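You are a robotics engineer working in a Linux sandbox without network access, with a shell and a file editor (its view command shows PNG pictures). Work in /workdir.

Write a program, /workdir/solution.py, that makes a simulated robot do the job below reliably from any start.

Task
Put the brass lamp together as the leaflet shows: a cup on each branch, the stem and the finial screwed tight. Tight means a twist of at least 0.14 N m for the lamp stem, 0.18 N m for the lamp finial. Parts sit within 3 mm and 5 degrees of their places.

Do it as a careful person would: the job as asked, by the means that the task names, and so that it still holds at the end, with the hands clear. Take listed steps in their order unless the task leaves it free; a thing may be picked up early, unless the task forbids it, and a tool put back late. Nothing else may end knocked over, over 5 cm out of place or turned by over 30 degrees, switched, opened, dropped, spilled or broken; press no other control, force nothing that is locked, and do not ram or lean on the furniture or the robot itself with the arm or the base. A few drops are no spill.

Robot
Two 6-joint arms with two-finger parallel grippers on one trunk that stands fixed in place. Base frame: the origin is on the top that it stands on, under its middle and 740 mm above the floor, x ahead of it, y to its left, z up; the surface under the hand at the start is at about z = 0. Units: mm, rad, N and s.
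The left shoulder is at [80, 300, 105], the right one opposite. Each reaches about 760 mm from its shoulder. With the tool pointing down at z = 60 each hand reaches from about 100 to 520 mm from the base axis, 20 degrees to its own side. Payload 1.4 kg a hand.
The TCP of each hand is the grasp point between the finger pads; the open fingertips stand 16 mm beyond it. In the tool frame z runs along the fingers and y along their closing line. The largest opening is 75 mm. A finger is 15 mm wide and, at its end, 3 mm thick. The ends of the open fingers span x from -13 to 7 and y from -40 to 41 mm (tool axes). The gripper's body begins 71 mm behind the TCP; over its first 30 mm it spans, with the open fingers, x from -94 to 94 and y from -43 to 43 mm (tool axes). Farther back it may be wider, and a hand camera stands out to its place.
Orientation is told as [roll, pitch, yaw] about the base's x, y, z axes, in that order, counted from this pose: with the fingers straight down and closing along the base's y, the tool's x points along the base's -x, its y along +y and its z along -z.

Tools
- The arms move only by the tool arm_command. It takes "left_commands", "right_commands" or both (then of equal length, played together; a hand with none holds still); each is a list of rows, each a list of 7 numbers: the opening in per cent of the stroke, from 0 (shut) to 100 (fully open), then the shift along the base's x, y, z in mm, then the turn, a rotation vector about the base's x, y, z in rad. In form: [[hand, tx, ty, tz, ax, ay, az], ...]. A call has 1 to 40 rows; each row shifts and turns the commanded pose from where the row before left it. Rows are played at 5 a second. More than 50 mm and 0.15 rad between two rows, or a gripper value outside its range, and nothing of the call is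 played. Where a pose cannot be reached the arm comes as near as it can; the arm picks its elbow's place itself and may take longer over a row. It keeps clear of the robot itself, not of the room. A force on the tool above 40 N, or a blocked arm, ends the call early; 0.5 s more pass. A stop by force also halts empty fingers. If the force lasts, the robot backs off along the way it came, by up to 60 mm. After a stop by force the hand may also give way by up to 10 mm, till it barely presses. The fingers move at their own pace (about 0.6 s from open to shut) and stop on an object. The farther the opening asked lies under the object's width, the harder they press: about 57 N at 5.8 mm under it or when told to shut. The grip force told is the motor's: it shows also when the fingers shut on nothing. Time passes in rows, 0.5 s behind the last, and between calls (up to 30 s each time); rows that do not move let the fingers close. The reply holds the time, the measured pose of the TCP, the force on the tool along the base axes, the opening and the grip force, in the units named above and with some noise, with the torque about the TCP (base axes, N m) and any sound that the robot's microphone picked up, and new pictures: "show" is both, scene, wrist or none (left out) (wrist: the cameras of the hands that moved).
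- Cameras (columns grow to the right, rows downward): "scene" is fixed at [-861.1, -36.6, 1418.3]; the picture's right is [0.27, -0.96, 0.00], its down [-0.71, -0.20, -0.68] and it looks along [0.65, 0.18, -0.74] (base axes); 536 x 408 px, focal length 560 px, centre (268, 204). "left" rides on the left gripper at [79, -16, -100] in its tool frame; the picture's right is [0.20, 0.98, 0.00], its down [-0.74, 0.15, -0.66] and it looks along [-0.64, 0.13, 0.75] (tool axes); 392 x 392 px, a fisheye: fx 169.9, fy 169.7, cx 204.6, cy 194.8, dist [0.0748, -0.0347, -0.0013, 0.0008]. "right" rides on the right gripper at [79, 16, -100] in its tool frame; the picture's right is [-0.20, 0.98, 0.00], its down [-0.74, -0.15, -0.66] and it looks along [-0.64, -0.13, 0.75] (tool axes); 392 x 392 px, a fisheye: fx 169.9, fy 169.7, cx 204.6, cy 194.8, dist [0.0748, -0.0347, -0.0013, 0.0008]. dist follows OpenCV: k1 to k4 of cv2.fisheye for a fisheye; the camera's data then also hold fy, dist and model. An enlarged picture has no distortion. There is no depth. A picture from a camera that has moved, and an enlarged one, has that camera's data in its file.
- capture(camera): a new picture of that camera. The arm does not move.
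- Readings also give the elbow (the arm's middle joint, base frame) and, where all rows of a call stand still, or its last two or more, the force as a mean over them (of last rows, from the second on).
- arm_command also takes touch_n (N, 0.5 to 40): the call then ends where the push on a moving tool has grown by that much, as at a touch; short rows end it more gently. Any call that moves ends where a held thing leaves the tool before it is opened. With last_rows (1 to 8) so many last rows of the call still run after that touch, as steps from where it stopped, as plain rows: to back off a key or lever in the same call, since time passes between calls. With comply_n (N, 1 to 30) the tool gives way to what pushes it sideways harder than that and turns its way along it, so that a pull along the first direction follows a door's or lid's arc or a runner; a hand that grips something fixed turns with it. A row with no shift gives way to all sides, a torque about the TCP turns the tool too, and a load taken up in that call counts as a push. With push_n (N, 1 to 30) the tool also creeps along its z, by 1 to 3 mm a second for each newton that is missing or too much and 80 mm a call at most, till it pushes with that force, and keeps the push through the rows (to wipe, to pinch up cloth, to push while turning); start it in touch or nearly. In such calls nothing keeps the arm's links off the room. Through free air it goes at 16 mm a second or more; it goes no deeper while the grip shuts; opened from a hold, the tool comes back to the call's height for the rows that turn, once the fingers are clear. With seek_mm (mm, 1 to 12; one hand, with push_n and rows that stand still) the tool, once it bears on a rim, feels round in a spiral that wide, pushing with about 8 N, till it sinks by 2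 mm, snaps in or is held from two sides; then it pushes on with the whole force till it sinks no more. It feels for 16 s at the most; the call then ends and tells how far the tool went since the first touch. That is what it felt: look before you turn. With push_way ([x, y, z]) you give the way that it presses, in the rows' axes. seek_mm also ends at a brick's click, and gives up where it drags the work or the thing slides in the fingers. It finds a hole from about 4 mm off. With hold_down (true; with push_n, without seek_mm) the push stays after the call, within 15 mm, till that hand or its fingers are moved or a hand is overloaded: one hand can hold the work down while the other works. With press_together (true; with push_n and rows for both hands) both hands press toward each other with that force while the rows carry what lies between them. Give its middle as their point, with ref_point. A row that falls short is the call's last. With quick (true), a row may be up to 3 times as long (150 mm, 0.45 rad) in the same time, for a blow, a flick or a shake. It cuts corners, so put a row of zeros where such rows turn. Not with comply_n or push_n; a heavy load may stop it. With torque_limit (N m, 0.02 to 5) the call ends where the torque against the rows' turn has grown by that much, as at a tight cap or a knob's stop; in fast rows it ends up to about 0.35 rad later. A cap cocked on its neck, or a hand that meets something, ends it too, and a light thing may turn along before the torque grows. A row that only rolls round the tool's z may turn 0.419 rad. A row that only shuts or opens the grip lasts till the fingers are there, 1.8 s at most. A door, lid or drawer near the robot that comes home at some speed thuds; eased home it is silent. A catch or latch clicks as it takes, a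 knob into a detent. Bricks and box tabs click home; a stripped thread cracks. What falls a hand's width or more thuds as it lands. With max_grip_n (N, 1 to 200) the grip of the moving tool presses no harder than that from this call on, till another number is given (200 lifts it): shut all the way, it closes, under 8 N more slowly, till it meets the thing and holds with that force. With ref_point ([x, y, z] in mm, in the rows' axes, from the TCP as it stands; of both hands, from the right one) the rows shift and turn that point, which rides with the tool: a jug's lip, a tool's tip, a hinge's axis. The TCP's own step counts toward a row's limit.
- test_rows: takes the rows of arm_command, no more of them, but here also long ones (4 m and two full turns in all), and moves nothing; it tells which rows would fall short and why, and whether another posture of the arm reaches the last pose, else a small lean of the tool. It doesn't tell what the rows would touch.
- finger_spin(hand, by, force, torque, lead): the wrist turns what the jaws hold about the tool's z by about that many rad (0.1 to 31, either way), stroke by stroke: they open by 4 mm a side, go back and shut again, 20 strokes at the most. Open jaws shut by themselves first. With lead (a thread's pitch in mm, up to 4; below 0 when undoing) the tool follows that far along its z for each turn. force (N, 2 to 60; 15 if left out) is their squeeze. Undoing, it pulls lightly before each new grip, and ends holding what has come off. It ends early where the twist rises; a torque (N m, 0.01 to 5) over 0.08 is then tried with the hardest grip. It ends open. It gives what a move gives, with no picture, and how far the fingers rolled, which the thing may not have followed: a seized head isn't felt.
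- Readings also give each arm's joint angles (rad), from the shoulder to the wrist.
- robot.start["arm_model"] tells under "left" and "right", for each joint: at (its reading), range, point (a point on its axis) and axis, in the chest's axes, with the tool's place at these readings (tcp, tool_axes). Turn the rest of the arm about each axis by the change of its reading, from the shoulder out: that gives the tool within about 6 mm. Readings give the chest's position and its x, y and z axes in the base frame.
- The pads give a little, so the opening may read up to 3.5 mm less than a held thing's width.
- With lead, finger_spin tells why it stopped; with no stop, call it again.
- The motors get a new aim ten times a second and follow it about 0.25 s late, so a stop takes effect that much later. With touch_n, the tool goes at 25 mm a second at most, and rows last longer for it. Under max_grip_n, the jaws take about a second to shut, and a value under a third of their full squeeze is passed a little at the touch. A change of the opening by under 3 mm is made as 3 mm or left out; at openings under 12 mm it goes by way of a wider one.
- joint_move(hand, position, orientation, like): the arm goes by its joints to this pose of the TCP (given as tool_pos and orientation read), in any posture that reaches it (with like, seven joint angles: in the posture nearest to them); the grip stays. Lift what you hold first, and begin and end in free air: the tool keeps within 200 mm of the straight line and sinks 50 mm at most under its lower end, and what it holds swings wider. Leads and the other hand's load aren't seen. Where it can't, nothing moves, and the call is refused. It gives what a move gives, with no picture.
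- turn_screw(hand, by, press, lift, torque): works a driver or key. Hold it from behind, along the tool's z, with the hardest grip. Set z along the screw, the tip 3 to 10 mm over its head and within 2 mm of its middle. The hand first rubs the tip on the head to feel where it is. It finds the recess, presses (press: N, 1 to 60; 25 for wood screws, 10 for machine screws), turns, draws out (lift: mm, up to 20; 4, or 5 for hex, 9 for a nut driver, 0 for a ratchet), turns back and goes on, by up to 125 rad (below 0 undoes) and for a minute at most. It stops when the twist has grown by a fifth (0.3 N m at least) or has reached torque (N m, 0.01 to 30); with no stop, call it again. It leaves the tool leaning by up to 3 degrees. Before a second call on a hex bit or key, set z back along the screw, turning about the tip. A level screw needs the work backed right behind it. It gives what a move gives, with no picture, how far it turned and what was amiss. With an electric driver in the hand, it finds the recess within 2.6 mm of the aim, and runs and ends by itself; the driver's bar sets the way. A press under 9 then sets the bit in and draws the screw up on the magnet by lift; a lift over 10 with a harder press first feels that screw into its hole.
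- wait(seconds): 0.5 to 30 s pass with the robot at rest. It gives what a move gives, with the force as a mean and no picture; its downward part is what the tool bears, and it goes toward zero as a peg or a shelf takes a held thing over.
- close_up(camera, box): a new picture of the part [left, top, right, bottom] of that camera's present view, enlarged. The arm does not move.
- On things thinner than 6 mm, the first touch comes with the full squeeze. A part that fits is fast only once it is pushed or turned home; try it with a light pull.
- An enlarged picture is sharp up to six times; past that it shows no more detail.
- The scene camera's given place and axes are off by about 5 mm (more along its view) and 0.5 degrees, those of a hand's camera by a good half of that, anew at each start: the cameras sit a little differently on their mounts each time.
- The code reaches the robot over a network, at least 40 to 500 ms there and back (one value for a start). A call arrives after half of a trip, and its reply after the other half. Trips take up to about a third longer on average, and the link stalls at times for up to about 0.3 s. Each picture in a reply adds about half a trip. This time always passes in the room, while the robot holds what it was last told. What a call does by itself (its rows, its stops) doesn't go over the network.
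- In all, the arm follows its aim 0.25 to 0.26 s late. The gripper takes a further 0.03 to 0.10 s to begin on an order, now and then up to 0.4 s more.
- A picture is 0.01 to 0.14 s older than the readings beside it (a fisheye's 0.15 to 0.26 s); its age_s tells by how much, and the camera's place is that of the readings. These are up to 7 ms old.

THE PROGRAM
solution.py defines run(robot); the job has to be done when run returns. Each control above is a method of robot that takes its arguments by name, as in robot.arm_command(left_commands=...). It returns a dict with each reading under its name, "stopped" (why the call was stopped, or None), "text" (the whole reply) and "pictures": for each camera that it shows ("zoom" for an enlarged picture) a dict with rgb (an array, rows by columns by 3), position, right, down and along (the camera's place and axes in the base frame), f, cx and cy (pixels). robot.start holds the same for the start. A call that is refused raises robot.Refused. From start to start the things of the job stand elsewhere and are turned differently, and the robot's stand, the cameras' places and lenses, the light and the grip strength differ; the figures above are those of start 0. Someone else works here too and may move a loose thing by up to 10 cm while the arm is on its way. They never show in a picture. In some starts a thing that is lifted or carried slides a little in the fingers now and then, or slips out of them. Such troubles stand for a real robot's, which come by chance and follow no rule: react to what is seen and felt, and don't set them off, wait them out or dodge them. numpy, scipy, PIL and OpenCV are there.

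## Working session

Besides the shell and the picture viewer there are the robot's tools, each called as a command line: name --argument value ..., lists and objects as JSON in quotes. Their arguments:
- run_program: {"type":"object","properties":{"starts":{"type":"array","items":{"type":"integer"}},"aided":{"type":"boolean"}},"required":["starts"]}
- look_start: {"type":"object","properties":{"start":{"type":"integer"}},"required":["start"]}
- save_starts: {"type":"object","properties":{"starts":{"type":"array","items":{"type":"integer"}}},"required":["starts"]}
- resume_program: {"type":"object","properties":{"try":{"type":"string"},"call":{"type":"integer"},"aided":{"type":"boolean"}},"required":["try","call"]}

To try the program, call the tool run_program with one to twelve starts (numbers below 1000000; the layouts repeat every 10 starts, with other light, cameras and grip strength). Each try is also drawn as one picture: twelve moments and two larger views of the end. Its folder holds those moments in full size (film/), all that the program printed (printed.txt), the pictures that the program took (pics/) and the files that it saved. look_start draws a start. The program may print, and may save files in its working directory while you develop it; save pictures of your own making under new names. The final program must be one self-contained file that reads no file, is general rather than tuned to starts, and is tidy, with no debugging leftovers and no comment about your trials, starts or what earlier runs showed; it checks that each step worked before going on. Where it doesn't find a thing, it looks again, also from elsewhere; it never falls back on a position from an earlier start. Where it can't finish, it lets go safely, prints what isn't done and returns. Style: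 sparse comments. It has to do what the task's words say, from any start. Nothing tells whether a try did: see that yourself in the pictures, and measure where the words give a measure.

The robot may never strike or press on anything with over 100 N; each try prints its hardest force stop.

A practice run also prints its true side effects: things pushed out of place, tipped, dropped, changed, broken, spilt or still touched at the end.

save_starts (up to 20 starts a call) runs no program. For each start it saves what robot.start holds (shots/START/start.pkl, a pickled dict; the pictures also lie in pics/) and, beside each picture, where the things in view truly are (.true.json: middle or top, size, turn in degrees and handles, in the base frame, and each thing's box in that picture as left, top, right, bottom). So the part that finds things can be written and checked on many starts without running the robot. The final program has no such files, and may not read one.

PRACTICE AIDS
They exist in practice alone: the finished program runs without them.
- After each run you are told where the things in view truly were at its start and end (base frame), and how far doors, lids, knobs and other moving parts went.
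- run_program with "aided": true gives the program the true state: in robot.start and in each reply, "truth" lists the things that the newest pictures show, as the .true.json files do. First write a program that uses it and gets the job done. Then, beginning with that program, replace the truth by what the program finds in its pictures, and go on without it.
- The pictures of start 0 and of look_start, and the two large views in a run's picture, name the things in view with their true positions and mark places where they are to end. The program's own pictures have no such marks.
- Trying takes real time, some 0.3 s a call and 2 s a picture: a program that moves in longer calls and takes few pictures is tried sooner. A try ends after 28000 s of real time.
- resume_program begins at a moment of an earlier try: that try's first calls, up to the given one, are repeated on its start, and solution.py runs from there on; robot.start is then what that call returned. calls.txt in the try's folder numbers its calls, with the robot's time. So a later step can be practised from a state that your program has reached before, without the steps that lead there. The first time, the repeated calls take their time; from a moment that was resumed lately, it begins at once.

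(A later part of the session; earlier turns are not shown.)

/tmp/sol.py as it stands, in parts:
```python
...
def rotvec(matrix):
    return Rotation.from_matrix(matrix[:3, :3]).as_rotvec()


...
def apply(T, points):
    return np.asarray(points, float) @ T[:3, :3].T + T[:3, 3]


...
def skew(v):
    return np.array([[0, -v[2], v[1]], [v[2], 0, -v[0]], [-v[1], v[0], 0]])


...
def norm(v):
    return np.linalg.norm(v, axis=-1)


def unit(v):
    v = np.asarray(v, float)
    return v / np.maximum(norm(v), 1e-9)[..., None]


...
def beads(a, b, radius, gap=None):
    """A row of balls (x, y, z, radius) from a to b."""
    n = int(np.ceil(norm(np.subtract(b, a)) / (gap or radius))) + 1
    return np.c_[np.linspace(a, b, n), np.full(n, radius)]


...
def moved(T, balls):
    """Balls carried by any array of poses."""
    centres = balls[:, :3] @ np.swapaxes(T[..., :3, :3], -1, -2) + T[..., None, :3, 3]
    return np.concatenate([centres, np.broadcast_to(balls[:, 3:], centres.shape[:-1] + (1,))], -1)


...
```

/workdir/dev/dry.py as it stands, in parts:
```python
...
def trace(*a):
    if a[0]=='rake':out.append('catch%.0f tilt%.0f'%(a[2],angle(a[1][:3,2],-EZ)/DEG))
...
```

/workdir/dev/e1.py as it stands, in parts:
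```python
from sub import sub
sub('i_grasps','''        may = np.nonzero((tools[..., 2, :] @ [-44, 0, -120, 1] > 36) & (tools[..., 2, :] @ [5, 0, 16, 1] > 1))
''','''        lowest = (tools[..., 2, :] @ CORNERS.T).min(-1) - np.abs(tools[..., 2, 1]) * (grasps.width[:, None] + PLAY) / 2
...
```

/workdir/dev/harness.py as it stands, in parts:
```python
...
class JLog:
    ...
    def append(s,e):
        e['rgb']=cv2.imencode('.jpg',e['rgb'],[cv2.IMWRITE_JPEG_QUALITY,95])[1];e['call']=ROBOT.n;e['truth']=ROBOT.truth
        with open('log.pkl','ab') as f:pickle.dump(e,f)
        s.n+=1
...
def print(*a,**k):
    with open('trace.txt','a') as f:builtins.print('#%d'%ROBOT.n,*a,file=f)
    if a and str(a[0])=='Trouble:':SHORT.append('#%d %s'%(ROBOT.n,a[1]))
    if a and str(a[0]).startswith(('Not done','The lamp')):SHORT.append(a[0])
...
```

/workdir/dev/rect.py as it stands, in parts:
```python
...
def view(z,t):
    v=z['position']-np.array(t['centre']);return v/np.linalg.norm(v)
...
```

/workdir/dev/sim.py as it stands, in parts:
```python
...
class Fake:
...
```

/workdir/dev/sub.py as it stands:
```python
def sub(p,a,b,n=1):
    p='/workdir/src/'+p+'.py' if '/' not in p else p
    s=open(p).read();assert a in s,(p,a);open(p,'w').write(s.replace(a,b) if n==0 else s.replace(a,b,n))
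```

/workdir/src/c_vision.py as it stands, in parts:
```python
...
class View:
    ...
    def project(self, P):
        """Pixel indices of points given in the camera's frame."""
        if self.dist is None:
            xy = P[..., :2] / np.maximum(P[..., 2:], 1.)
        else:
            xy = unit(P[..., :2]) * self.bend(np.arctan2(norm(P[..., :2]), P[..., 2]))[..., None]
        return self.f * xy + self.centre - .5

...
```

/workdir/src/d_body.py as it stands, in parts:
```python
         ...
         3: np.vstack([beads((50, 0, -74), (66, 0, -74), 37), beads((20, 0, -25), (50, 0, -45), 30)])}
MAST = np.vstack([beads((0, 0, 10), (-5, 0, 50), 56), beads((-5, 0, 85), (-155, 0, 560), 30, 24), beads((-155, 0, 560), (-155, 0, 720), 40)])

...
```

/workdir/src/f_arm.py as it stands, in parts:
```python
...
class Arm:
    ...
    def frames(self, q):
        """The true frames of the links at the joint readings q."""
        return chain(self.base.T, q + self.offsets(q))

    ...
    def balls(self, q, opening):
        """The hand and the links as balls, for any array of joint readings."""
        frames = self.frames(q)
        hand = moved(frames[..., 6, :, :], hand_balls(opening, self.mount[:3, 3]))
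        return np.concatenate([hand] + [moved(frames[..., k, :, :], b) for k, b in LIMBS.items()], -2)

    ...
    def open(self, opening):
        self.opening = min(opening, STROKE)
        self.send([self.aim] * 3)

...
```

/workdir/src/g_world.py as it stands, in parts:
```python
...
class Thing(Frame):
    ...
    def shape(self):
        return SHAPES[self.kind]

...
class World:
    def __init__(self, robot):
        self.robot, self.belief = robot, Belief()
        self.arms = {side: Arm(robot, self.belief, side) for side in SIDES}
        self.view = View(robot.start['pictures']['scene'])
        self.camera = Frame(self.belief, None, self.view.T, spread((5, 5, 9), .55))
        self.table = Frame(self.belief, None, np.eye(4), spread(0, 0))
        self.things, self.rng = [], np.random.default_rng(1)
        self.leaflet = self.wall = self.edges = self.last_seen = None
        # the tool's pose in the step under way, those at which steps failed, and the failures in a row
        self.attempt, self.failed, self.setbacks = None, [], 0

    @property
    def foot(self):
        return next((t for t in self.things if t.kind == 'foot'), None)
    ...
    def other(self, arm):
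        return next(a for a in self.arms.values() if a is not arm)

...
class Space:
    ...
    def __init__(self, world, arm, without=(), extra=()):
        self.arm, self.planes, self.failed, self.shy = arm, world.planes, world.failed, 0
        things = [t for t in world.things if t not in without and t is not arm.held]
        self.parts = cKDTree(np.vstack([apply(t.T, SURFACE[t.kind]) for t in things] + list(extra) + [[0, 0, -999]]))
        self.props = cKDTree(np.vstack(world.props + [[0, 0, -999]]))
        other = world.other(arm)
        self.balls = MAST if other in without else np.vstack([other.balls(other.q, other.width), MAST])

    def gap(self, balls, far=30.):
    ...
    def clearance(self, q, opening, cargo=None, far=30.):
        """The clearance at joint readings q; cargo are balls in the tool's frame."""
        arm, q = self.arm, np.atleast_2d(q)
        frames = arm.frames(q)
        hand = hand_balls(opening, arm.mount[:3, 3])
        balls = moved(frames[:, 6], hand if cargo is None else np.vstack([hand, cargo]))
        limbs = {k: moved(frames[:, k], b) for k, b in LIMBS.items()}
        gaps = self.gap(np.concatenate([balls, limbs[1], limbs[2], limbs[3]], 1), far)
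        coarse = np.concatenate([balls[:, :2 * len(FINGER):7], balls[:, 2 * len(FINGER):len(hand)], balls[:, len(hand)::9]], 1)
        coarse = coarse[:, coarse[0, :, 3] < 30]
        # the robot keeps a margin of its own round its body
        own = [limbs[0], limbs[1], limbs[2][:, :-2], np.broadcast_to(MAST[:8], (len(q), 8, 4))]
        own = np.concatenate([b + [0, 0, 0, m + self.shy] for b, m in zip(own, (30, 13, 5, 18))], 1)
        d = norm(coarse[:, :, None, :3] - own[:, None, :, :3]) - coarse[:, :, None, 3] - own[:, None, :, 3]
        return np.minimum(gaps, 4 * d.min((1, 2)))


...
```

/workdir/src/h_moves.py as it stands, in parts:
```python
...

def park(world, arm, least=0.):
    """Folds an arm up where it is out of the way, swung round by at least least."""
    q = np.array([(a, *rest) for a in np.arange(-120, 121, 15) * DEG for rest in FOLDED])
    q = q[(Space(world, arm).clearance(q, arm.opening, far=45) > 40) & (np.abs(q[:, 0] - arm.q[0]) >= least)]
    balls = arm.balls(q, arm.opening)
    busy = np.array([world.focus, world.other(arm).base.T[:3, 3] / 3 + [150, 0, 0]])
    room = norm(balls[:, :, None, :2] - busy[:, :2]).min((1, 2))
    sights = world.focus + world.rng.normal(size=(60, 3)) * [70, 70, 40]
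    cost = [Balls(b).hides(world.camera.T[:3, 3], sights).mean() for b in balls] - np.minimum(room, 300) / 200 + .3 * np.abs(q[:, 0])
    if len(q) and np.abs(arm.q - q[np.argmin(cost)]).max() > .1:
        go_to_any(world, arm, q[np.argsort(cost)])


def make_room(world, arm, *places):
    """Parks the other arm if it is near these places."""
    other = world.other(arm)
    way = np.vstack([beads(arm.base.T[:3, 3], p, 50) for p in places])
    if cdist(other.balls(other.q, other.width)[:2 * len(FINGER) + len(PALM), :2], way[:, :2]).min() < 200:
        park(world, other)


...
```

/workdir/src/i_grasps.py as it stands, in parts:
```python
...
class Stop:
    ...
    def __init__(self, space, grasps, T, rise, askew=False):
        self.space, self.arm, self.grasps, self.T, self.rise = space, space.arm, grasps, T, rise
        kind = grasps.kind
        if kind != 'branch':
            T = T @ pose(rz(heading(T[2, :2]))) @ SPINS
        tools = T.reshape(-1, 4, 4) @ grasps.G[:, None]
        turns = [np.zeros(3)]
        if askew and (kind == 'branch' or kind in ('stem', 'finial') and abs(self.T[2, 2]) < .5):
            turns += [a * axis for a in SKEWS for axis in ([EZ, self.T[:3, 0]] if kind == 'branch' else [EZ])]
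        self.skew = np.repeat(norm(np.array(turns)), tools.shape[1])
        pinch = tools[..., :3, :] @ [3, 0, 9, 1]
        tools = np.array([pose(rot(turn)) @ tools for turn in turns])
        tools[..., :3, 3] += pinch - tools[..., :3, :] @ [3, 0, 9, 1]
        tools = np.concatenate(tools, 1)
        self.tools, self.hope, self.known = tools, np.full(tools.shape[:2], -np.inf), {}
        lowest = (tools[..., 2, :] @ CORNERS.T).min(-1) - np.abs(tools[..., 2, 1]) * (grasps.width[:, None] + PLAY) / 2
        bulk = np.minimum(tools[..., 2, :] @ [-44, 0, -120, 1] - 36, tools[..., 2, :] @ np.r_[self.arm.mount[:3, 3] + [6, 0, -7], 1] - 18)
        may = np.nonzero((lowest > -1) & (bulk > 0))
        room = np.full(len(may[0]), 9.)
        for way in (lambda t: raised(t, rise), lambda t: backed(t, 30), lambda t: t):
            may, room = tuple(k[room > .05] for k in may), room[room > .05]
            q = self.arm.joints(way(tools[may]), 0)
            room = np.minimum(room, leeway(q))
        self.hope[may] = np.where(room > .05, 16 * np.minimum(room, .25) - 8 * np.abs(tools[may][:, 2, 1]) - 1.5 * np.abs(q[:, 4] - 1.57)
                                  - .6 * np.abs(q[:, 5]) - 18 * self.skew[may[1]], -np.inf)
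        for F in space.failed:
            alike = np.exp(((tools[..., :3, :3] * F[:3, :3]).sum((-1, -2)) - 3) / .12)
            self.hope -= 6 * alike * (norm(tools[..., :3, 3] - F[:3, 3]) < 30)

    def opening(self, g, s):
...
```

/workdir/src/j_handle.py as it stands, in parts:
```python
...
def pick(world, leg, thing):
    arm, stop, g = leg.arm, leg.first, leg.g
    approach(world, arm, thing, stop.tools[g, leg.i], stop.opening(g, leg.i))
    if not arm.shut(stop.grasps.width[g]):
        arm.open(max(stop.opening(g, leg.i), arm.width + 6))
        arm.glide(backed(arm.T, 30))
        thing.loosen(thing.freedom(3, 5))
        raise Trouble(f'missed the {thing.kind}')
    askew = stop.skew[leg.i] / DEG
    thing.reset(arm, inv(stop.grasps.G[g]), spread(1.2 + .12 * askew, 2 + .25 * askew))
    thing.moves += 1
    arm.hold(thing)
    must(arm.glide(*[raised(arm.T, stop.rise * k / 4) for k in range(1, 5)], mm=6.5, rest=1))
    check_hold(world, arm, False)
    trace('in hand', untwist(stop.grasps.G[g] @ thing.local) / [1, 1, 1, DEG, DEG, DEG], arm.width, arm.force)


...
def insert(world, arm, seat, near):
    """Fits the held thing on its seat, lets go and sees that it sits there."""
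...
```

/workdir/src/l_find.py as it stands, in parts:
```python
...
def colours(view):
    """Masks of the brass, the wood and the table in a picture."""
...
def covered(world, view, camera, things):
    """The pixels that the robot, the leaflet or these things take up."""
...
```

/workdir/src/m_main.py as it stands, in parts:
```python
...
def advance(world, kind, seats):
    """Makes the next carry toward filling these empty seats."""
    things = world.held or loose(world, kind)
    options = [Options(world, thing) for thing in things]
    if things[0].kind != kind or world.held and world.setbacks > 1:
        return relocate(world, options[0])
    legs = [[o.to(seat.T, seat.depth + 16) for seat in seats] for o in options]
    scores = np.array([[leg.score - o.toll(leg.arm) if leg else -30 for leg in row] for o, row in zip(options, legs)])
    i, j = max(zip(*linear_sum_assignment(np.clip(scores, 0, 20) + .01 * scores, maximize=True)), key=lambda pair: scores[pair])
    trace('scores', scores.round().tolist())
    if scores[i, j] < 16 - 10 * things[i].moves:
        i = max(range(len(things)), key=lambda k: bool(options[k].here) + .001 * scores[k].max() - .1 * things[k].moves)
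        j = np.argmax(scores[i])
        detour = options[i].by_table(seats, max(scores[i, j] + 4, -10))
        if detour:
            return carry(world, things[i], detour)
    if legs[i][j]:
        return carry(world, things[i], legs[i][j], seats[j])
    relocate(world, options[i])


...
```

```bash
cd /workdir/dev; cat harness.py sol_full.py dry.py sim.py sub.py tr.sh build.py
```

```text
import os
os.environ['OMP_NUM_THREADS']='1';os.environ['OPENBLAS_NUM_THREADS']='1'
exec(open('/workdir/dev/lib.py').read())
import traceback,builtins,sys
cv2.setNumThreads(1)
NAMES.update(rack='branch holder',can='furniture polish can');KINDS={v:k for k,v in NAMES.items()}
class JLog:
    n=0
    def __len__(s):return s.n
    def append(s,e):
        e['rgb']=cv2.imencode('.jpg',e['rgb'],[cv2.IMWRITE_JPEG_QUALITY,95])[1];e['call']=ROBOT.n;e['truth']=ROBOT.truth
        with open('log.pkl','ab') as f:pickle.dump(e,f)
        s.n+=1
LOG=JLog();VERB[0]=1
def print(*a,**k):
    with open('trace.txt','a') as f:builtins.print('#%d'%ROBOT.n,*a,file=f)
    if a and str(a[0])=='Trouble:':SHORT.append('#%d %s'%(ROBOT.n,a[1]))
    if a and str(a[0]).startswith(('Not done','The lamp')):SHORT.append(a[0])
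SHORT=[]
class Proxy:
    def __init__(s):s.r=None;s.n=0;s.truth=None;s.t=0
    def __reduce__(s):return 'ROBOT'
    def __getattr__(s,k):
        v=getattr(s.r,k)
        if k in('start','Refused'):return v
        def f(**kw):
            r=v(**kw);s.n+=1;s.t=r.get('time',s.t)
            if r.get('truth') is not None:s.truth=r['truth']
            if r.get('stopped'):print('   stopped:',r['stopped'])
            t=r.get('text','')
            for l in t.split('\n'):
                if 'sound' in l or 'hear' in l:print('   ',l)
            return r
        return f
ROBOT=Proxy()
def compare(w,truth,big=0):
    out=[];left=list(w.things)
    for t in truth:
        if t['name'] not in KINDS:continue
        k=KINDS[t['name']];c=np.array(t['centre'])
        near=sorted((x for x in left if x.kind==k),key=lambda x:norm(x.middle-c))
        if not near or norm(near[0].middle-c)>45:out.append('MISS %s%s'%(k,c.round()));continue
        left.remove(near[0]);d=near[0].middle-c
        if norm(d)>=big:out.append('%s %s t%.2f%s'%(k,d.round(),near[0].trust,'p'*near[0].propped))
    return out+['EXTRA %s%s t%.2f'%(x.kind,x.middle.round(),x.trust) for x in left]
def guarded(body):
    def run(robot):
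        r=wrap_robot(robot);t0=time.time()
        try:body(r)
        except Exception:
            print(traceback.format_exc());SHORT.append(traceback.format_exc()[-500:])
        builtins.print('calls %d time %.0f real %.0f cpu %.0f'%(ROBOT.n,ROBOT.t,time.time()-t0,time.process_time()),*SHORT[-12:],sep='; ')
    return run
_next,_clear,_run=next_step,clear_round_foot,run
WORLD=[None]
def snap(w):
    WORLD[0]=w
    pickle.dump(w,open('ck%d.pkl'%ROBOT.n,'wb'));print('--- checkpoint',ROBOT.n,'t=%.0f'%ROBOT.t,'cpu=%.0f'%time.process_time())
    if ROBOT.truth:
        first=not getattr(w,'shown',0);w.shown=1
        out=[x for x in compare(w,ROBOT.truth,0 if first else 5) if first or not x.startswith(('EXTRA','MISS can'))]
        if out:print('truth:',*out,sep='; ')
def next_step(w):snap(w);return _next(w)
def clear_round_foot(w):snap(w);return _clear(w)
def full(robot):_run(robot)
def resumed(folder,n,clear=False):
    def body(robot):
        ROBOT.n=n;w=pickle.load(open('/workdir/runs/%s/ck%d.pkl'%(folder,n),'rb'))
        if clear:keep_at(w,clear_round_foot,20)
        assemble(w)
        SHORT.append(str(lacking(w)))
    return guarded(body)
import sys;sys.path.insert(0,'/workdir/dev')
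import harness as H
from harness import *
run=guarded(H.full)
exec(open("lib.py").read());exec(open("sim.py").read().split("if __name__")[0].replace("from lib import *",""))
import sys
def search(w,k):pass
def review(w):pass
def prepare(w,a):a.calibrated=True
def carry(w,t,leg,seat=None):
    T=leg.second.tools[leg.g,leg.j]@inv(leg.first.grasps.G[leg.g]);leg.arm.calibrated=True
    out.append('%s%s%s%s:%.0f'%('' if leg.arm.side=='left' else 'R',t.kind[:3],'' if seat else '(%d,%d>%d,%d,%d,z%d)'%(*t.middle[:2],*T[:2,3],angle(T[:3,2],EZ)/DEG,apply(T,t.shape.hull)[:,2].min()),'' if abs(leg.first.grasps.width[leg.g]-PINCHES[t.kind][0][2])<.1 else '[%d]'%leg.first.grasps.width[leg.g],leg.score))
    t.moves+=1
    if seat:t.reset(seat.host,seat.local,spread(1,1));t.seat=seat;seat.part=t
    else:
        if all(abs(T[2,2]-r[2,2])>.02 for r in RESTS[t.kind]):T=pose(rz(heading(T[:3,2])),T[:3,3]*[1,1,0])@RESTS[t.kind][2 if t.kind=='cup' else 0]
        t.reset(None,T,spread(1,1))
class Raked(Trouble):pass
def travel(w,a,q):
    t=w.rk;out.append('RAKE');t.reset(None,shift(*(-25*unit((t.middle-a.base.T[:3,3])*[1,1,0])))@t.T,spread(1,1));raise Raked('')
_rake=rake
def rake(w,t):w.rk=t;_rake(w,t)
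def make_room(*a):pass
def screw(w,a,t,tool,width,arc):out.append('%s arc%d w%d'%(a.side[0],arc/DEG,width))
def trace(*a):
    if a[0]=='rake':out.append('catch%.0f tilt%.0f'%(a[2],angle(a[1][:3,2],-EZ)/DEG))
def recover(w):pass
Fake.Refused=KeyError
def dry_world(n):
    w=fake_world(n);w.edges=np.array([[1,0,-900],[-1,0,-100],[0,1,-750],[0,-1,-500.]]);w.edges=np.vstack([w.edges,np.r_[-w.planes[0][:2],-w.planes[0][3]+200]])
    w.arms['left'].calibrated=True
    for a in w.arms.values():a.errors[12:15]=[BX,0,0];a.errors[3]=BX/240
    return w
BX=0
if __name__=='__main__':
  for n in sys.argv[1:]:
    if n[0]=='b':BX=float(n[1:]);continue
    w=dry_world(int(n[0]));out=[];t0=time.time()
    if 'u' in n:
        for k in('cup','dish'):
            t=loose(w,k)[0];t.reset(None,shift(*t.middle*[1,1,0])@RESTS[k][1],spread(1,1))
    keep_at(w,clear_round_foot,20);out.append('|%.0fs'%(time.time()-t0));keep_at(w,next_step,50)
    print(n,lacking(w),'%.0fs'%(time.time()-t0),*out,flush=True)
from lib import *
import json
class Fake:
    def __init__(s,n):s.start=pickle.load(open(f'/workdir/shots/{n}/start.pkl','rb'))
LEAF={1:(463,60,-44),4:(582,33,-40.5),6:(535,81,-1),8:(478.5,88,-47),9:(496,31,-46.6)}
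def fake_world(n):
    w=World(Fake(n));K={v:k for k,v in NAMES.items()}
    for t in json.load(open(f'/workdir/dev/layout{n}.json')):
        if t['name'] in K:
            k=K[t['name']];w.things.append(Thing(w.belief,k,truth_pose(k,t),spread(1,1)))
    find_leaflet(w)
    if n in LEAF:x,y,a=LEAF[n];w.leaflet.local=pose(rz(a*DEG),(x,y,0))
    find_table(w)
    return w
if __name__=='__main__':
    for k,v in RESTS.items():print(k,[(round(angle(T[:3,2],EZ)/DEG,1),T[:3,3].round(1)) for T in v],k in GRASPS and len(GRASPS[k].G))
    for n in range(10):
        w=fake_world(n);out=[];t0=time.time()
        for t in w.things:
            if t.kind=='foot':continue
            sc=[]
            for a in w.arms.values():
                S=Stop(Space(w,a,[t,w.other(a)]),GRASPS[t.kind],t.T,25,True);m=S.grasps.merit;top=-99
                for g in np.argsort(-m-S.hope.max(1)):
                    if m[g]+S.hope[g].max()+7<top:break
                    v,s=S.best(g)
                    if s is not None:top=max(top,v+m[g])
                sc.append(top)
            if max(sc)<8 or sc[0]<0:out.append('%s(%d,%d|%d yaw%d) %.0f/%.0f'%(t.kind,*t.middle[:2],norm(t.middle[:2]-[60,300]),wrap(heading(t.T[:3,0 if t.kind=='branch' else 2])-heading(t.middle[:2]-[60,300]))/DEG,*sc))
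        print(n,len(w.things),'%.1fs'%(time.time()-t0),*out)
def sub(p,a,b,n=1):
    p='/workdir/src/'+p+'.py' if '/' not in p else p
    s=open(p).read();assert a in s,(p,a);open(p,'w').write(s.replace(a,b) if n==0 else s.replace(a,b,n))
#!/bin/bash
# tr.sh run from to [all]
awk -v a=$2 -v b=$3 '{n=substr($1,2)+0; if(substr($1,1,1)=="#"){k=(n>=a&&n<=b)} if(k)print}' /workdir/runs/$1/trace.txt | grep -v truth: | if [ -z "$4" ]; then grep -v " sees .*[^D] \["; else cat; fi | cut -c1-200
import glob,re,sys
parts=[open(f).read().strip('\n') for f in sorted(glob.glob('/workdir/src/[a-z]_*.py'))]
text='\n\n\n'.join(parts)+'\n'
text=re.sub(r'^ *trace\(.*\n','',text,flags=re.M)
compile(text,'solution','exec')
out=sys.argv[1] if len(sys.argv)>1 else '/workdir/solution.py'
open(out,'w').write(text);print(len(text.split('\n')),'lines ->',out)
```

```bash
cd /workdir/dev; cat selfc.py | head -70; echo ------; cat selfd.py | head -70; ls ../runs; ls ../runs/028_start40 | head -20
```

```text
from harness import *
from builtins import print
import re,glob,collections
D=[];why=collections.Counter()
for f in glob.glob('../runs/025*/tests.pkl'):
    out,eye=pickle.load(open(f,'rb'))
    for side,op,path,text,width in out:
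        m=re.search(r'\(row (\d+): ([^;]*);',text)
        if not m:why['none']+=1;D.append((side,op,eye,path,40));continue
        k=int(m[1])-1;why[m[2]+(' early' if k<10 else '')]+=1
        if 'body' in m[2] or 'meet' in m[2]:D.append((side,op,eye,path,k))
def pairs(side,op,eye,q):
    F=chain(shift(60,300*SIDES[side],105),q);hb=hand_balls(op,eye);hand=moved(F[6],hb);n=2*len(FINGER)
    G={'finger':hand[:n],'palm':hand[n:n+len(PALM)-7],'body':hand[n+len(PALM)-7:n+len(PALM)],'stalk':hand[-9:-1],'cam':hand[-1:],'l3':moved(F[3],LIMBS[3]),'l2':moved(F[2],LIMBS[2])}
    R={'l0':moved(F[0],LIMBS[0]),'l1':moved(F[1],LIMBS[1]),'l2':moved(F[2],LIMBS[2])[:-2],'mast':MAST}
    return {(a,b):(cdist(A[:,:3],B[:,:3])-A[:,3:]-B[:,3]).min() for a,A in G.items() for b,B in R.items() if (a,b) not in(('l2','l2'),('l3','l2'),('l2','l1'))}
if __name__=='__main__':
    print(why);S=collections.defaultdict(list)
    for side,op,eye,path,k in D:
        if k<=10 or k==40:continue
        p=pairs(side,75,eye,path[k]);key=min(p,key=p.get);S[key].append(p[key])
    for k,v in S.items():print(k,len(v),np.percentile(v,[0,10,50,90,100]).round())
------
from harness import *
from builtins import print
import re,collections
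out=pickle.load(open('../runs/030_start40/tests.pkl','rb'));why=collections.Counter();D=[]
def groups(side,q,op,eye):
    F=chain(shift(60,300*SIDES[side],105),q);hand=moved(F[6],hand_balls(op,eye));n=2*len(FINGER)
    return {'finger':hand[:n],'palm':hand[n:n+len(PALM)-7],'body':hand[n+len(PALM)-7:n+len(PALM)],'stalk':hand[-9:-1],'cam':hand[-1:],'l3':moved(F[3],LIMBS[3]),'l2':moved(F[2],LIMBS[2]),'l1':moved(F[1],LIMBS[1]),'l0':moved(F[0],LIMBS[0])}
def pairs(side,q,op,oq,eye):
    G=groups(side,q,op,eye);O=groups('left' if side=='right' else 'right',oq,75,eye*[1,-1,1])
    R={'mast':MAST,'o0':O['l0'],'o1':O['l1'],'o2':O['l2']}
    return {(a,b):(cdist(A[:,:3],B[:,:3])-A[:,3:]-B[:,3]).min() for a,A in G.items() for b,B in R.items()}
for side,path,text,op,oq,eye in out:
    m=re.search(r'\(row (\d+): ([^;]*);',text)
    if not m:why['none']+=1;D.append((side,path,40,'none',op,oq,eye));continue
    k=int(m[1])-1;why[m[2]+(' early' if k<=10 else '')]+=1
    D.append((side,path,k,m[2],op,oq,eye))
if __name__=='__main__':
    print(why);S=collections.defaultdict(list)
    for side,path,k,r,op,oq,eye in D:
        if k<=10 or k==40:continue
        p=pairs(side,path[k],op,oq,eye);key=min(p,key=p.get);S[(r[19:],)+key].append(p[key])
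    for k in sorted(S):print(k,len(S[k]),np.percentile(S[k],[0,10,50,90,100]).round())
002_start1
003_start9
004_start8
005_start11
005_start15
005_start20
005_start21
005_start22
005_start23
005_start24
005_start25
005_start26
005_start27
005_start28
005_start29
006_start21
006_start36
006_start8
007_start1
007_start8
008_start1
008_start8
009_start8
010_start8
011_start8
012_start8
013_start8
014_start8
015_start8
016_start41
016_start45
017_start44
017_start48
018_start44
019_start48
020_start48
021_start48
022_start42
022_start43
022_start45
022_start48
023_start48
024_start48
025_start6
025_start7
026_start3
027_start43
028_start40
028_start41
028_start42
028_start43
028_start45
028_start46
029_start40
030_start40
calls.txt
ck123.pkl
ck124.pkl
ck160.pkl
ck198.pkl
ck242.pkl
ck279.pkl
ck321.pkl
ck355.pkl
ck393.pkl
ck429.pkl
ck467.pkl
ck474.pkl
ck508.pkl
ck514.pkl
ck517.pkl
ck525.pkl
ck531.pkl
ck536.pkl
ck540.pkl
```

```bash
cd /workdir/runs; for s in 40 41 42 43 45 46; do echo "== $s"; grep -h "Trouble" 028_start$s/trace.txt | cut -c1-110 | head -24; done
```

```text
== 40
#472 Trouble: left hand out of reach, approached as far as the arm can
#511 Trouble: no free path
#514 Trouble: no free path
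#522 Trouble: no free path
#529 Trouble: right hand out of reach, approached as far as the arm can
#534 Trouble: no free path
#538 Trouble: right hand out of reach, approached as far as the arm can
#543 Trouble: no free path
#549 Trouble: right hand out of reach, approached as far as the arm can
#556 Trouble: no free path
#561 Trouble: no free path
== 41
#661 Trouble: left hand out of reach, approached as far as the arm can
#811 Trouble: the spacer does not go home
#842 Trouble: the spacer does not sit right
#971 Trouble: the finial is not where it was
#987 Trouble: stopped in row 4 (left hand): the force on the tool passed its limit at 40 N (the readings are f
== 42
#798 Trouble: the spacer does not sit right
#806 Trouble: the spacer has moved
#814 Trouble: the spacer has moved
#873 Trouble: the spacer does not sit right
#979 Trouble: the spacer has moved
#1040 Trouble: the spacer does not sit right
#1112 Trouble: the spacer does not sit right
#1179 Trouble: stopped in row 5 (left hand): the held thing left the tool; the commanded pose is now the measu
== 43
#198 Trouble: out of reach
#232 Trouble: the branch has moved
#240 Trouble: the branch has moved
#247 Trouble: the branch has moved
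#285 Trouble: the branch cannot be set down as it is held
#313 Trouble: the branch cannot be set down as it is held
#341 Trouble: the branch cannot be set down as it is held
#370 Trouble: the branch cannot be set down as it is held
#398 Trouble: the branch cannot be set down as it is held
#865 Trouble: the spacer is not where it was
#942 Trouble: the spacer is not where it was
#1007 Trouble: the spacer does not go home
#1061 Trouble: the spacer does not sit right
#1069 Trouble: the spacer has moved
== 45
#94 Trouble: the finial is out of reach
#142 Trouble: the branch has moved
#386 Trouble: the cup has moved
#735 Trouble: the spacer does not sit right
#810 Trouble: the spacer does not go home
#897 Trouble: the spacer does not go home
#918 Trouble: the spacer is not where it was
#928 Trouble: the spacer has moved
#935 Trouble: the spacer is not where it was
#1037 Trouble: the spacer does not sit right
#1051 Trouble: the spacer has moved
#1058 Trouble: the spacer has moved
#1064 Trouble: the spacer has moved
#1133 Trouble: the spacer does not sit right
#1202 Trouble: the spacer does not sit right
#1243 Trouble: the spacer has moved
#1323 Trouble: the spacer does not sit right
== 46
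#145 Trouble: the branch has moved
#768 Trouble: the spacer does not go home
```

```bash
cd /workdir/runs; for s in 41 42 43 45 46; do echo "== $s"; grep -hE "carry|in hand|Trouble" 028_start$s/trace.txt | cut -c1-130 | grep -B3 -A5 "cannot be set" | head -30; done
```

```text
== 41
== 42
== 43
#263 in hand [-0.3  -0.58 -0.21 -0.3   0.23 -0.06] 20.7 [-5.6 -0.6 -1.4]
#274 carry left branch [360. 520.   7.] to [378. 577.   1.] False -7.6 7.1
#285 in hand [ -0.12 -20.8    2.46 -24.05   0.01   0.  ] 5.7 [-0.2  0.4 -1.7]
#285 Trouble: the branch cannot be set down as it is held
#287 carry left branch [362. 521.  31.] to [283. 430.   3.] False 22.0 5.7
#298 carry left branch [320. 461.   7.] to [338. 557.   1.] False 13.3 22.0
#313 in hand [ -1.    -3.35   1.83 -10.88   1.32  -1.07] 20.7 [-0.5  0.  -2.2]
#313 Trouble: the branch cannot be set down as it is held
#315 carry left branch [319. 452.  22.] to [417. 530.   3.] False 20.7 20.7
#326 carry left branch [381. 498.   7.] to [278. 497.   1.] False 12.5 22.0
#341 in hand [  0.54  -2.14  -3.79 -12.77  -1.2   -3.01] 20.6 [-0.7  0.3 -1.2]
#341 Trouble: the branch cannot be set down as it is held
#343 carry left branch [385. 501.  17.] to [323. 396.   3.] False 22.2 20.6
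#355 carry left branch [340. 441.   7.] to [338. 517.   1.] False 12.8 22.0
#370 in hand [ -0.1   -3.43  -0.49 -10.22  -0.14  -0.91] 20.7 [ 0.6  0.2 -2.1]
#370 Trouble: the branch cannot be set down as it is held
#372 carry left branch [348. 434.  25.] to [327. 413.   3.] False 20.6 20.7
#383 carry left branch [321. 461.   7.] to [382. 557.   1.] False 10.8 22.0
#398 in hand [-0.22 -3.38 -0.7  -9.98 -0.02 -0.99] 20.7 [ 0.4  1.5 -2. ]
#398 Trouble: the branch cannot be set down as it is held
#400 carry left branch [332. 459.  25.] to [397. 550.   3.] False 20.5 20.7
#412 carry left branch [361. 520.   7.] to [322. 497.   1.] False 10.4 22.0
#427 in hand [-0.39 -0.75  1.13 -0.14  0.6   0.2 ] 20.7 [ 0.1  0.3 -1.8]
#437 carry left branch [301. 460.  21.] to [465. 200.  87.] True 17.0 22.0
#450 in hand [-0.98 -0.2   1.4  -0.29  0.76  0.54] 20.6 [ 0.4 -0.4 -1.6]
== 45
== 46
```

```bash
cd /workdir/dev; cat > /tmp/m.py <<'EOF'
import pickle,numpy as np,cv2,json
rows=[]
for n in range(10):
    s=pickle.load(open(f'/workdir/shots/{n}/start.pkl','rb'))
    rows.append(cv2.resize(s['pictures']['right']['rgb'],(300,300),interpolation=cv2.INTER_AREA))
    print(n,[ (np.round(t['centre']).tolist()) for t in json.load(open(f'layout{n}.json')) if 'can' in t['name']], s['right_tool_pos'], s['left_tool_pos'])
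im=np.vstack([np.hstack(rows[:5]),np.hstack(rows[5:])])
cv2.imwrite('/workdir/view/a.png',im[...,::-1])
EOF
python /tmp/m.py
```

```text
0 [] [307.2, -297.6, 130.3] [398.1, 297.3, 131.0]
1 [[205.0, -403.0, 98.0]] [301.1, -242.0, 130.5] [398.2, 298.0, 133.4]
2 [] [306.3, -298.2, 130.2] [399.9, 297.4, 115.0]
3 [[276.0, -474.0, 98.0]] [306.1, -298.1, 130.5] [399.6, 297.7, 116.2]
4 [] [389.3, -219.0, 130.2] [397.5, 297.6, 130.9]
5 [] [388.5, -219.6, 130.9] [398.1, 297.5, 131.5]
6 [] [397.2, -297.9, 130.9] [399.4, 297.4, 120.0]
7 [] [306.4, -298.0, 130.9] [399.1, 297.5, 125.6]
8 [] [299.3, -242.4, 130.6] [399.5, 297.9, 110.5]
9 [] [306.8, -298.1, 130.5] [397.4, 297.4, 131.8]
```

View /workdir/view/a.png

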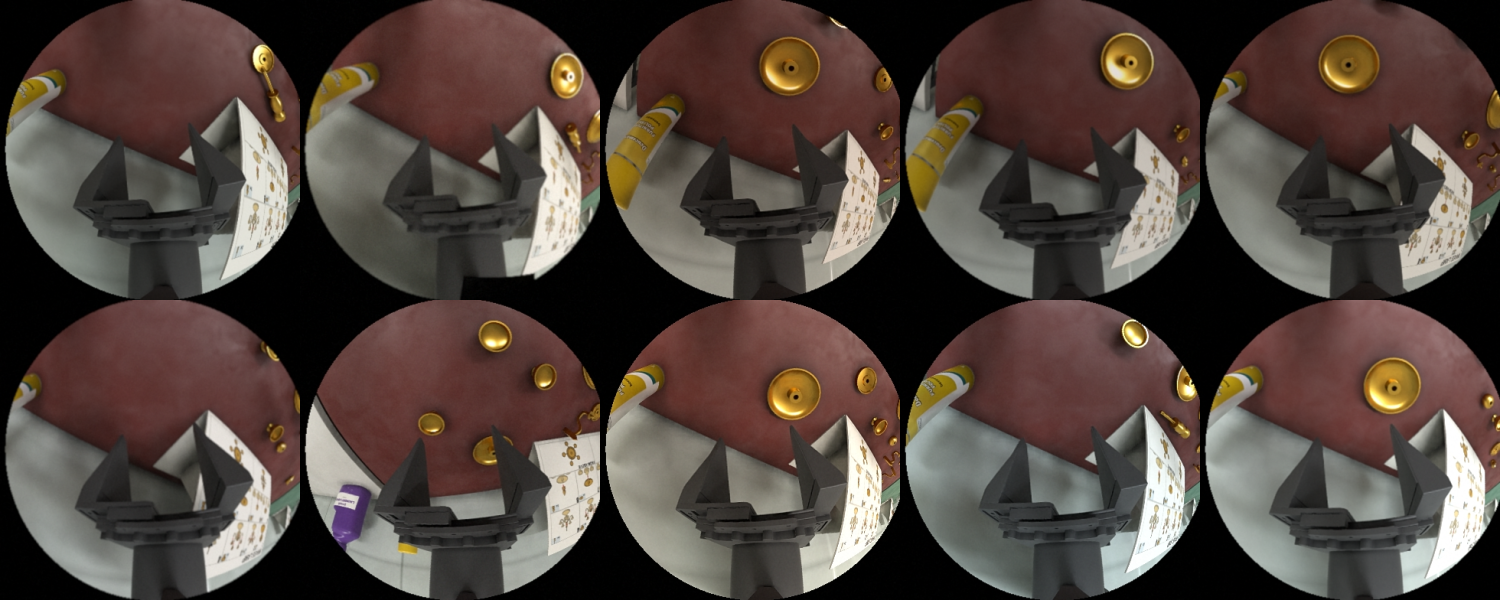

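```bash
cd /workdir/dev; cp -r ../src src_bak4; PYTHONPATH=. python - <<'EOF'
from sub import sub
sub('d_body',"""MAST = np.vstack(""","""PLINTH = beads((0, -77, -68), (0, 77, -68), 40, 20)
MAST = np.vstack(""")
sub('g_world',"""        self.balls = MAST if other in without else np.vstack([other.balls(other.q, other.width), MAST])
""","""        rest = moved(other.frames(other.q)[0], LIMBS[0]) if other in without else other.balls(other.q, other.width)
        self.balls = np.vstack([rest + [0, 0, 0, 14], moved(other.told_base, PLINTH) + [0, 0, 0, 6], MAST])
""")
sub('g_world',"""        own = [limbs[0], limbs[1], limbs[2][:, :-2], np.broadcast_to(MAST[:8], (len(q), 8, 4))]
        own = np.concatenate([b + [0, 0, 0, m + self.shy] for b, m in zip(own, (30, 13, 5, 18))], 1)
""","""        fixed = np.vstack([MAST[:8], moved(arm.told_base, PLINTH)])
        own = [limbs[0], limbs[1], limbs[2][:, :-2], np.broadcast_to(fixed, (len(q), *fixed.shape))]
        own = np.concatenate([b + [0, 0, 0, m + self.shy] for b, m in zip(own, (26, 14, 5, 14))], 1)
""")
sub('h_moves',"""def park(world, arm, least=0.):
    \"\"\"Folds an arm up where it is out of the way, swung round by at least least.\"\"\"""","""def park(world, arm, least=0., places=()):
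    \"\"\"Folds an arm up out of the way of the lamp and these places, swung round by at least least.\"\"\"""")
sub('h_moves',""" + .3 * np.abs(q[:, 0])
    if len(q) and""",""" + .3 * np.abs(q[:, 0])
    cost -= .15 * (np.abs(q - arm.q).max(1) < .1)
    for place in places:
        cost += 3 * np.maximum(1 - crowding(balls, place) / 150, 0)
    if len(q) and""")
sub('h_moves',"""def park(world""","""def crowding(balls, place):
    \"\"\"How near, seen from above, the raised parts of an arm come to a place.\"\"\"
    return np.where(balls[..., 2] > 190, norm(balls[..., :2] - place[:2]) - balls[..., 3], 999).min(-1)


def park(world""")
sub('h_moves',"""    if cdist(other.balls(other.q, other.width)[:2 * len(FINGER) + len(PALM), :2], way[:, :2]).min() < 200:
        park(world, other)
""","""    balls = other.balls(other.q, other.width)
    if cdist(balls[:2 * len(FINGER) + len(PALM), :2], way[:, :2]).min() < 200 or min(crowding(balls, p) for p in places) < 120:
        park(world, other, places=places)
""")
sub('i_grasps',"""            alike = np.exp(((tools[..., :3, :3] * F[:3, :3]).sum((-1, -2)) - 3) / .12)
            self.hope -= 6 * alike * (norm(tools[..., :3, 3] - F[:3, 3]) < 30)
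""","""            apart = 3 - (tools[..., :3, :3] * F[:3, :3]).sum((-1, -2))
            self.hope -= (6 * np.exp(-apart / .12) + 3 * np.exp(-apart / .8)) * (norm(tools[..., :3, 3] - F[:3, 3]) < 30)
        for G in [G for blamed, G in space.blamed if blamed == kind and not grasps.taken]:
            apart = 3 - (grasps.G[:, :3, :3] * G[:3, :3]).sum((1, 2)) + (norm(grasps.G[:, :3, 3] - G[:3, 3]) / 25) ** 2
            self.hope -= 2.5 * np.exp(-apart / .8)[:, None]
""")
sub('i_grasps',"""- .6 * np.abs(q[:, 5]) - 18 * self.skew[may[1]], -np.inf)""","""- .6 * np.abs(q[:, 5]) - 18 * self.skew[may[1]] - .15 * np.maximum(20 - bulk[may], 0), -np.inf)""")
sub('g_world',"""self.arm, self.planes, self.failed, self.shy = arm, world.planes, world.failed, 0""","""self.arm, self.planes, self.failed, self.blamed, self.shy = arm, world.planes, world.failed, world.blamed, 0""")
sub('g_world',"""        self.attempt, self.failed, self.setbacks = None, [], 0
""","""        self.attempt, self.failed, self.setbacks = None, [], 0
        # the grasps in which a part has swung round
        self.blamed = []
""")
sub('j_handle',"""    trace('in hand',""","""    if norm(rotvec(stop.grasps.G[g] @ thing.local)) > (7 + askew / 2) * DEG and thing.kind == 'branch':
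        world.blamed = world.blamed[-5:] + [(thing.kind, stop.grasps.G[g])]
    trace('in hand',""")
sub('m_main',"""    i, j = max(zip(*linear_sum_assignment(np.clip(scores, 0, 20) + .01 * scores, maximize=True)), key=lambda pair: scores[pair])
""","""    pairs = zip(*linear_sum_assignment(np.clip(scores, 0, 20) + .01 * scores, maximize=True))
    # a part that lies on its side needs the most room at its seat
    i, j = max(pairs, key=lambda p: scores[p] + 20 * (scores[p] >= 16 and things[p[0]].T[2, 2] < .9))
""")
EOF
cat > /tmp/c.py <<'EOF'
import sys;sys.path.insert(0,'/workdir/dev')
from sim import *
w=World(Fake(3));a=w.arms['right']
for q0 in (0,-.5,-1):
  for F in FOLDED:
    T=a.frames(np.r_[q0,F])[6];C=T@a.mount
    b=a.balls(np.r_[q0,F],75)[:2*len(FINGER)+len(PALM)+9]
    print(q0,T[:3,3].round(),C[:3,3].round(),C[:3,2].round(2),(b[:,2]-b[:,3]).min().round(),[a.view.project(apply(inv(C),[[x,y,0],[x,y,195]])).round().tolist() for x,y in((205,-474),(205,-403),(276,-474))])
EOF
python /tmp/c.py
```

```text
0 [ 263. -300.  246.] [ 142. -283.  286.] [ 0.95 -0.13 -0.27] 229.0 [[[75.0, 53.0], [24.0, 154.0]], [[110.0, 32.0], [59.0, 129.0]], [[97.0, 79.0], [69.0, 176.0]]]
0 [ 184. -300.  224.] [  65. -283.  269.] [ 0.94 -0.13 -0.32] 207.0 [[[99.0, 94.0], [72.0, 195.0]], [[132.0, 79.0], [112.0, 185.0]], [[119.0, 117.0], [106.0, 208.0]]]
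-0.5 [ 238. -397.  246.] [ 140. -325.  286.] [ 0.77 -0.57 -0.27] 229.0 [[[138.0, 58.0], [120.0, 156.0]], [[168.0, 28.0], [163.0, 119.0]], [[169.0, 78.0], [171.0, 172.0]]]
-0.5 [ 169. -359.  224.] [  72. -288.  269.] [ 0.76 -0.57 -0.32] 207.0 [[[157.0, 102.0], [154.0, 199.0]], [[184.0, 79.0], [191.0, 183.0]], [[183.0, 119.0], [189.0, 206.0]]]
-1 [ 170. -471.  246.] [ 118. -360.  286.] [ 0.4  -0.87 -0.27] 229.0 [[[206.0, 46.0], [230.0, 140.0]], [[226.0, 11.0], [280.0, 88.0]], [[243.0, 60.0], [280.0, 151.0]]]
-1 [ 127. -404.  224.] [  77. -295.  269.] [ 0.39 -0.86 -0.32] 207.0 [[[215.0, 94.0], [235.0, 190.0]], [[234.0, 64.0], [271.0, 166.0]], [[246.0, 104.0], [272.0, 192.0]]]
```

```bash
cd /workdir/dev; cat > /tmp/can.py <<'EOF'
import sys;sys.path.insert(0,'/workdir/dev')
from sim import *
import glob
def can_scores(world, view, camera, spots):
    yellow = colours(view)[0].astype(np.float32)
    blind = covered(world, view, camera, [])[1] | (cv2.blur(view.rgb.max(2), (5, 5)) < 12)
    yellow[blind] = np.nan
    side = unit(np.cross(spots - camera[:3, 3], EZ))[:, None]
    front = np.cross(EZ, side)
    heights = np.linspace(12, 180, 9)[:, None] * EZ
    def share(offsets):
        u = view.project(apply(inv(camera), spots[:, None] + np.concatenate(offsets, 1))).astype(np.float32)
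        seen = cv2.remap(yellow, u, None, cv2.INTER_NEAREST, borderValue=np.nan)
        n = (~np.isnan(seen)).sum(1)
        return np.nansum(seen, 1) / (n + 1), n / seen.shape[1]
    inner, shown = share([heights + d * side for d in (-22, -8, 8, 22)])
    outer, _ = share([heights + d * side for d in (-38, 38)] + [38 * (np.cos(a) * front + np.sin(a) * side) for a in (-.8, -.4, 0, .4, .8)])
    return (inner - outer) * shown ** .25, shown
spots = np.stack(np.meshgrid(np.arange(-150, 750, 7.), np.arange(-800, 800, 7.), [0.]), -1).reshape(-1, 3)
for n in range(20):
    w=World(Fake(n));out=[]
    tr=[t['centre'] for f in glob.glob(f'/workdir/shots/{n}/pics/*.true.json') for t in (lambda j:j if isinstance(j,list) else j['things'])(json.load(open(f))) if 'can' in t['name']]
    for e in (w.arms['right'],w.arms['left'],w):
        t0=time.time();s,sh=can_scores(w,e.view,e.camera.T,spots);k=np.argmax(s)
        out.append('%s %.2f/%.2f'%(spots[k,:2],s[k],sh[k]))
    print(n,tr[:1],*out,sep=' | ')
print(time.time()-t0)
EOF
python /tmp/can.py
```

```text
0 | [] | [ 200. -450.] 0.45/0.61 | [263. 320.] 0.40/0.58 | [ 200. -464.] 0.79/1.00
1 | [[205.0, -403.0, 98.0]] | [ 193. -422.] 0.47/0.58 | [354. 250.] 0.46/0.94 | [ 186. -457.] 0.59/0.94
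2 | [] | [ 298. -513.] 0.60/0.97 | [277. 264.] 0.44/0.50 | [438. 103.] 0.33/0.28
3 | [[276.0, -474.0, 98.0]] | [ 298. -520.] 0.63/0.97 | [382. 243.] 0.37/0.83 | [ 284. -450.] 0.58/0.67
4 | [] | [ 305. -198.] 0.55/1.00 | [326. 257.] 0.55/0.97 | [ 249. -226.] 0.46/1.00
5 | [] | [ 256. -478.] 0.37/0.17 | [249. 271.] 0.58/0.33 | [354. 229.] 0.56/0.78
6 | [] | [431.  12.] 0.34/0.28 | [347. 152.] 0.44/0.69 | [ 718. -464.] 0.77/1.00
7 | [] | [ 277. -254.] 0.51/0.97 | [333. 222.] 0.57/0.92 | [235. 138.] 0.42/1.00
8 | [] | [ 186. -478.] 0.51/0.39 | [333. 264.] 0.49/0.97 | [354. 341.] 0.51/1.00
9 | [] | [ 263. -254.] 0.49/1.00 | [326. 264.] 0.56/1.00 | [501. 201.] 0.52/0.33
10 | [] | [ 186. -569.] 0.46/0.28 | [319. 103.] 0.44/0.28 | [228. -72.] 0.41/1.00
11 | [] | [ 186. -429.] 0.45/0.50 | [354. 250.] 0.56/0.94 | [270. 194.] 0.48/1.00
12 | [] | [ 284. -499.] 0.65/0.97 | [291. 264.] 0.41/0.72 | [ 256. -660.] 0.58/0.56
13 | [] | [ 284. -499.] 0.59/0.97 | [382. 243.] 0.44/0.83 | [ 312. -478.] 0.60/0.42
14 | [] | [ 305. -198.] 0.58/1.00 | [326. 257.] 0.52/0.97 | [ 270. -492.] 0.66/0.75
15 | [] | [ 263. -457.] 0.40/0.28 | [242. 278.] 0.57/0.25 | [200. 110.] 0.42/1.00
16 | [] | [ 746. -541.] 0.61/0.22 | [347. 159.] 0.38/0.72 | [ 494. -212.] 0.40/0.08
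17 | [] | [ 186. -464.] 0.49/0.50 | [382.  33.] 0.46/0.28 | [228. 124.] 0.40/1.00
18 | [] | [ 200. -478.] 0.56/0.47 | [333. 264.] 0.42/0.97 | [ 200. -464.] 0.66/0.89
19 | [] | [ 263. -254.] 0.49/1.00 | [326. 264.] 0.56/1.00 | [ 200. -457.] 0.79/1.00
0.10522055625915527
```

```bash
cd /workdir/dev; cat > /tmp/can2.py <<'EOF'
import sys;sys.path.insert(0,'/workdir/dev')
from sim import *
ims=[]
for n in range(20):
    w=World(Fake(n));v=w.arms['right'].view
    level = np.log(cv2.GaussianBlur(v.rgb.astype(np.float32), (0, 0), 1) + 10)
    red, yellow = level[..., 0] - level[..., 1], level[..., 1] - level[..., 2]
    b,wood,table=colours(v);X=np.arange(392)[None]+0*b
    c=b&(X<120);p=b&(X>140)
    f=lambda m:(np.percentile(red[m],[10,50,90]).round(2),np.percentile(yellow[m],[10,50,90]).round(2),np.percentile((red/yellow)[m],[10,50,90]).round(2)) if m.sum()>30 else ''
    print(n,*f(c),'|',*f(p),'|',np.median(red[table]).round(2),np.median(yellow[table]).round(2))
EOF
python /tmp/can2.py
```

```text
0 [0.14 0.19 0.21] [0.63 1.23 1.75] [0.12 0.15 0.24] | [0.07 0.25 0.42] [0.51 0.74 0.99] [0.13 0.29 0.55] | 0.43 0.06
1 [0.15 0.21 0.24] [0.62 1.04 1.71] [0.13 0.19 0.29] | [0.17 0.27 0.38] [0.53 0.84 1.  ] [0.26 0.31 0.51] | 0.44 0.07
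2 [0.19 0.24 0.29] [0.69 1.21 1.65] [0.15 0.2  0.29] | [0.29 0.35 0.46] [0.62 0.98 1.21] [0.31 0.35 0.54] | 0.51 0.1
3 [0.14 0.19 0.24] [0.67 1.15 1.59] [0.13 0.17 0.24] | [0.22 0.28 0.39] [0.62 0.93 1.1 ] [0.27 0.3  0.43] | 0.47 0.06
4 [0.18 0.23 0.27] [0.61 1.21 1.63] [0.13 0.17 0.37] | [0.26 0.3  0.42] [0.62 0.97 1.18] [0.28 0.31 0.49] | 0.46 0.07
5 [0.17 0.22 0.25] [0.61 1.11 1.54] [0.14 0.18 0.36] | [0.21 0.3  0.44] [0.54 0.74 1.  ] [0.29 0.39 0.61] | 0.44 0.04
6 | [0.21 0.28 0.43] [0.56 0.88 1.07] [0.25 0.31 0.58] | 0.45 0.06
7 [0.2  0.25 0.27] [0.67 1.37 1.83] [0.14 0.18 0.32] | [0.26 0.33 0.44] [0.6  0.98 1.18] [0.28 0.32 0.56] | 0.47 0.09
8 [0.09 0.16 0.18] [0.64 1.1  1.65] [0.1  0.13 0.19] | [0.05 0.21 0.37] [0.5  0.71 1.02] [0.12 0.26 0.44] | 0.39 0.02
9 [0.15 0.19 0.21] [0.68 1.31 1.7 ] [0.11 0.14 0.24] | [0.16 0.26 0.36] [0.57 0.93 1.09] [0.23 0.27 0.4 ] | 0.41 0.04
10 [0.17 0.21 0.24] [0.65 1.24 1.76] [0.12 0.16 0.28] | [0.11 0.27 0.44] [0.52 0.76 0.99] [0.19 0.32 0.57] | 0.45 0.06
11 [0.14 0.2  0.22] [0.64 1.18 1.72] [0.12 0.16 0.26] | [0.18 0.25 0.37] [0.59 0.86 1.  ] [0.25 0.29 0.47] | 0.42 0.04
12 [0.16 0.21 0.26] [0.67 1.13 1.68] [0.14 0.18 0.26] | [0.26 0.32 0.41] [0.62 0.98 1.18] [0.28 0.32 0.47] | 0.48 0.1
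13 [0.13 0.17 0.22] [0.69 1.13 1.59] [0.12 0.15 0.2 ] | [0.15 0.26 0.38] [0.56 0.92 1.12] [0.22 0.28 0.4 ] | 0.44 0.05
14 [0.17 0.22 0.26] [0.59 1.16 1.64] [0.13 0.18 0.36] | [0.25 0.29 0.41] [0.63 0.97 1.17] [0.27 0.3  0.46] | 0.45 0.07
15 [0.13 0.18 0.22] [0.63 1.19 1.63] [0.11 0.14 0.3 ] | [0.16 0.26 0.4 ] [0.56 0.77 1.02] [0.22 0.32 0.53] | 0.4 0.06
16 | [0.2  0.29 0.45] [0.56 0.88 1.06] [0.26 0.33 0.62] | 0.46 0.06
17 [0.19 0.23 0.25] [0.66 1.33 1.77] [0.13 0.17 0.3 ] | [0.25 0.31 0.41] [0.62 0.96 1.12] [0.28 0.31 0.49] | 0.46 0.06
18 [0.13 0.19 0.22] [0.64 1.12 1.69] [0.12 0.16 0.24] | [0.13 0.26 0.41] [0.53 0.76 1.03] [0.2  0.31 0.55] | 0.43 0.06
19 [0.16 0.2  0.23] [0.65 1.31 1.77] [0.12 0.15 0.26] | [0.22 0.27 0.37] [0.6  0.95 1.13] [0.25 0.28 0.44] | 0.43 0.05/tmp/can2.py:10: RuntimeWarning: divide by zero encountered in divide
  f=lambda m:(np.percentile(red[m],[10,50,90]).round(2),np.percentile(yellow[m],[10,50,90]).round(2),np.percentile((red/yellow)[m],[10,50,90]).round(2)) if m.sum()>30 else ''
```

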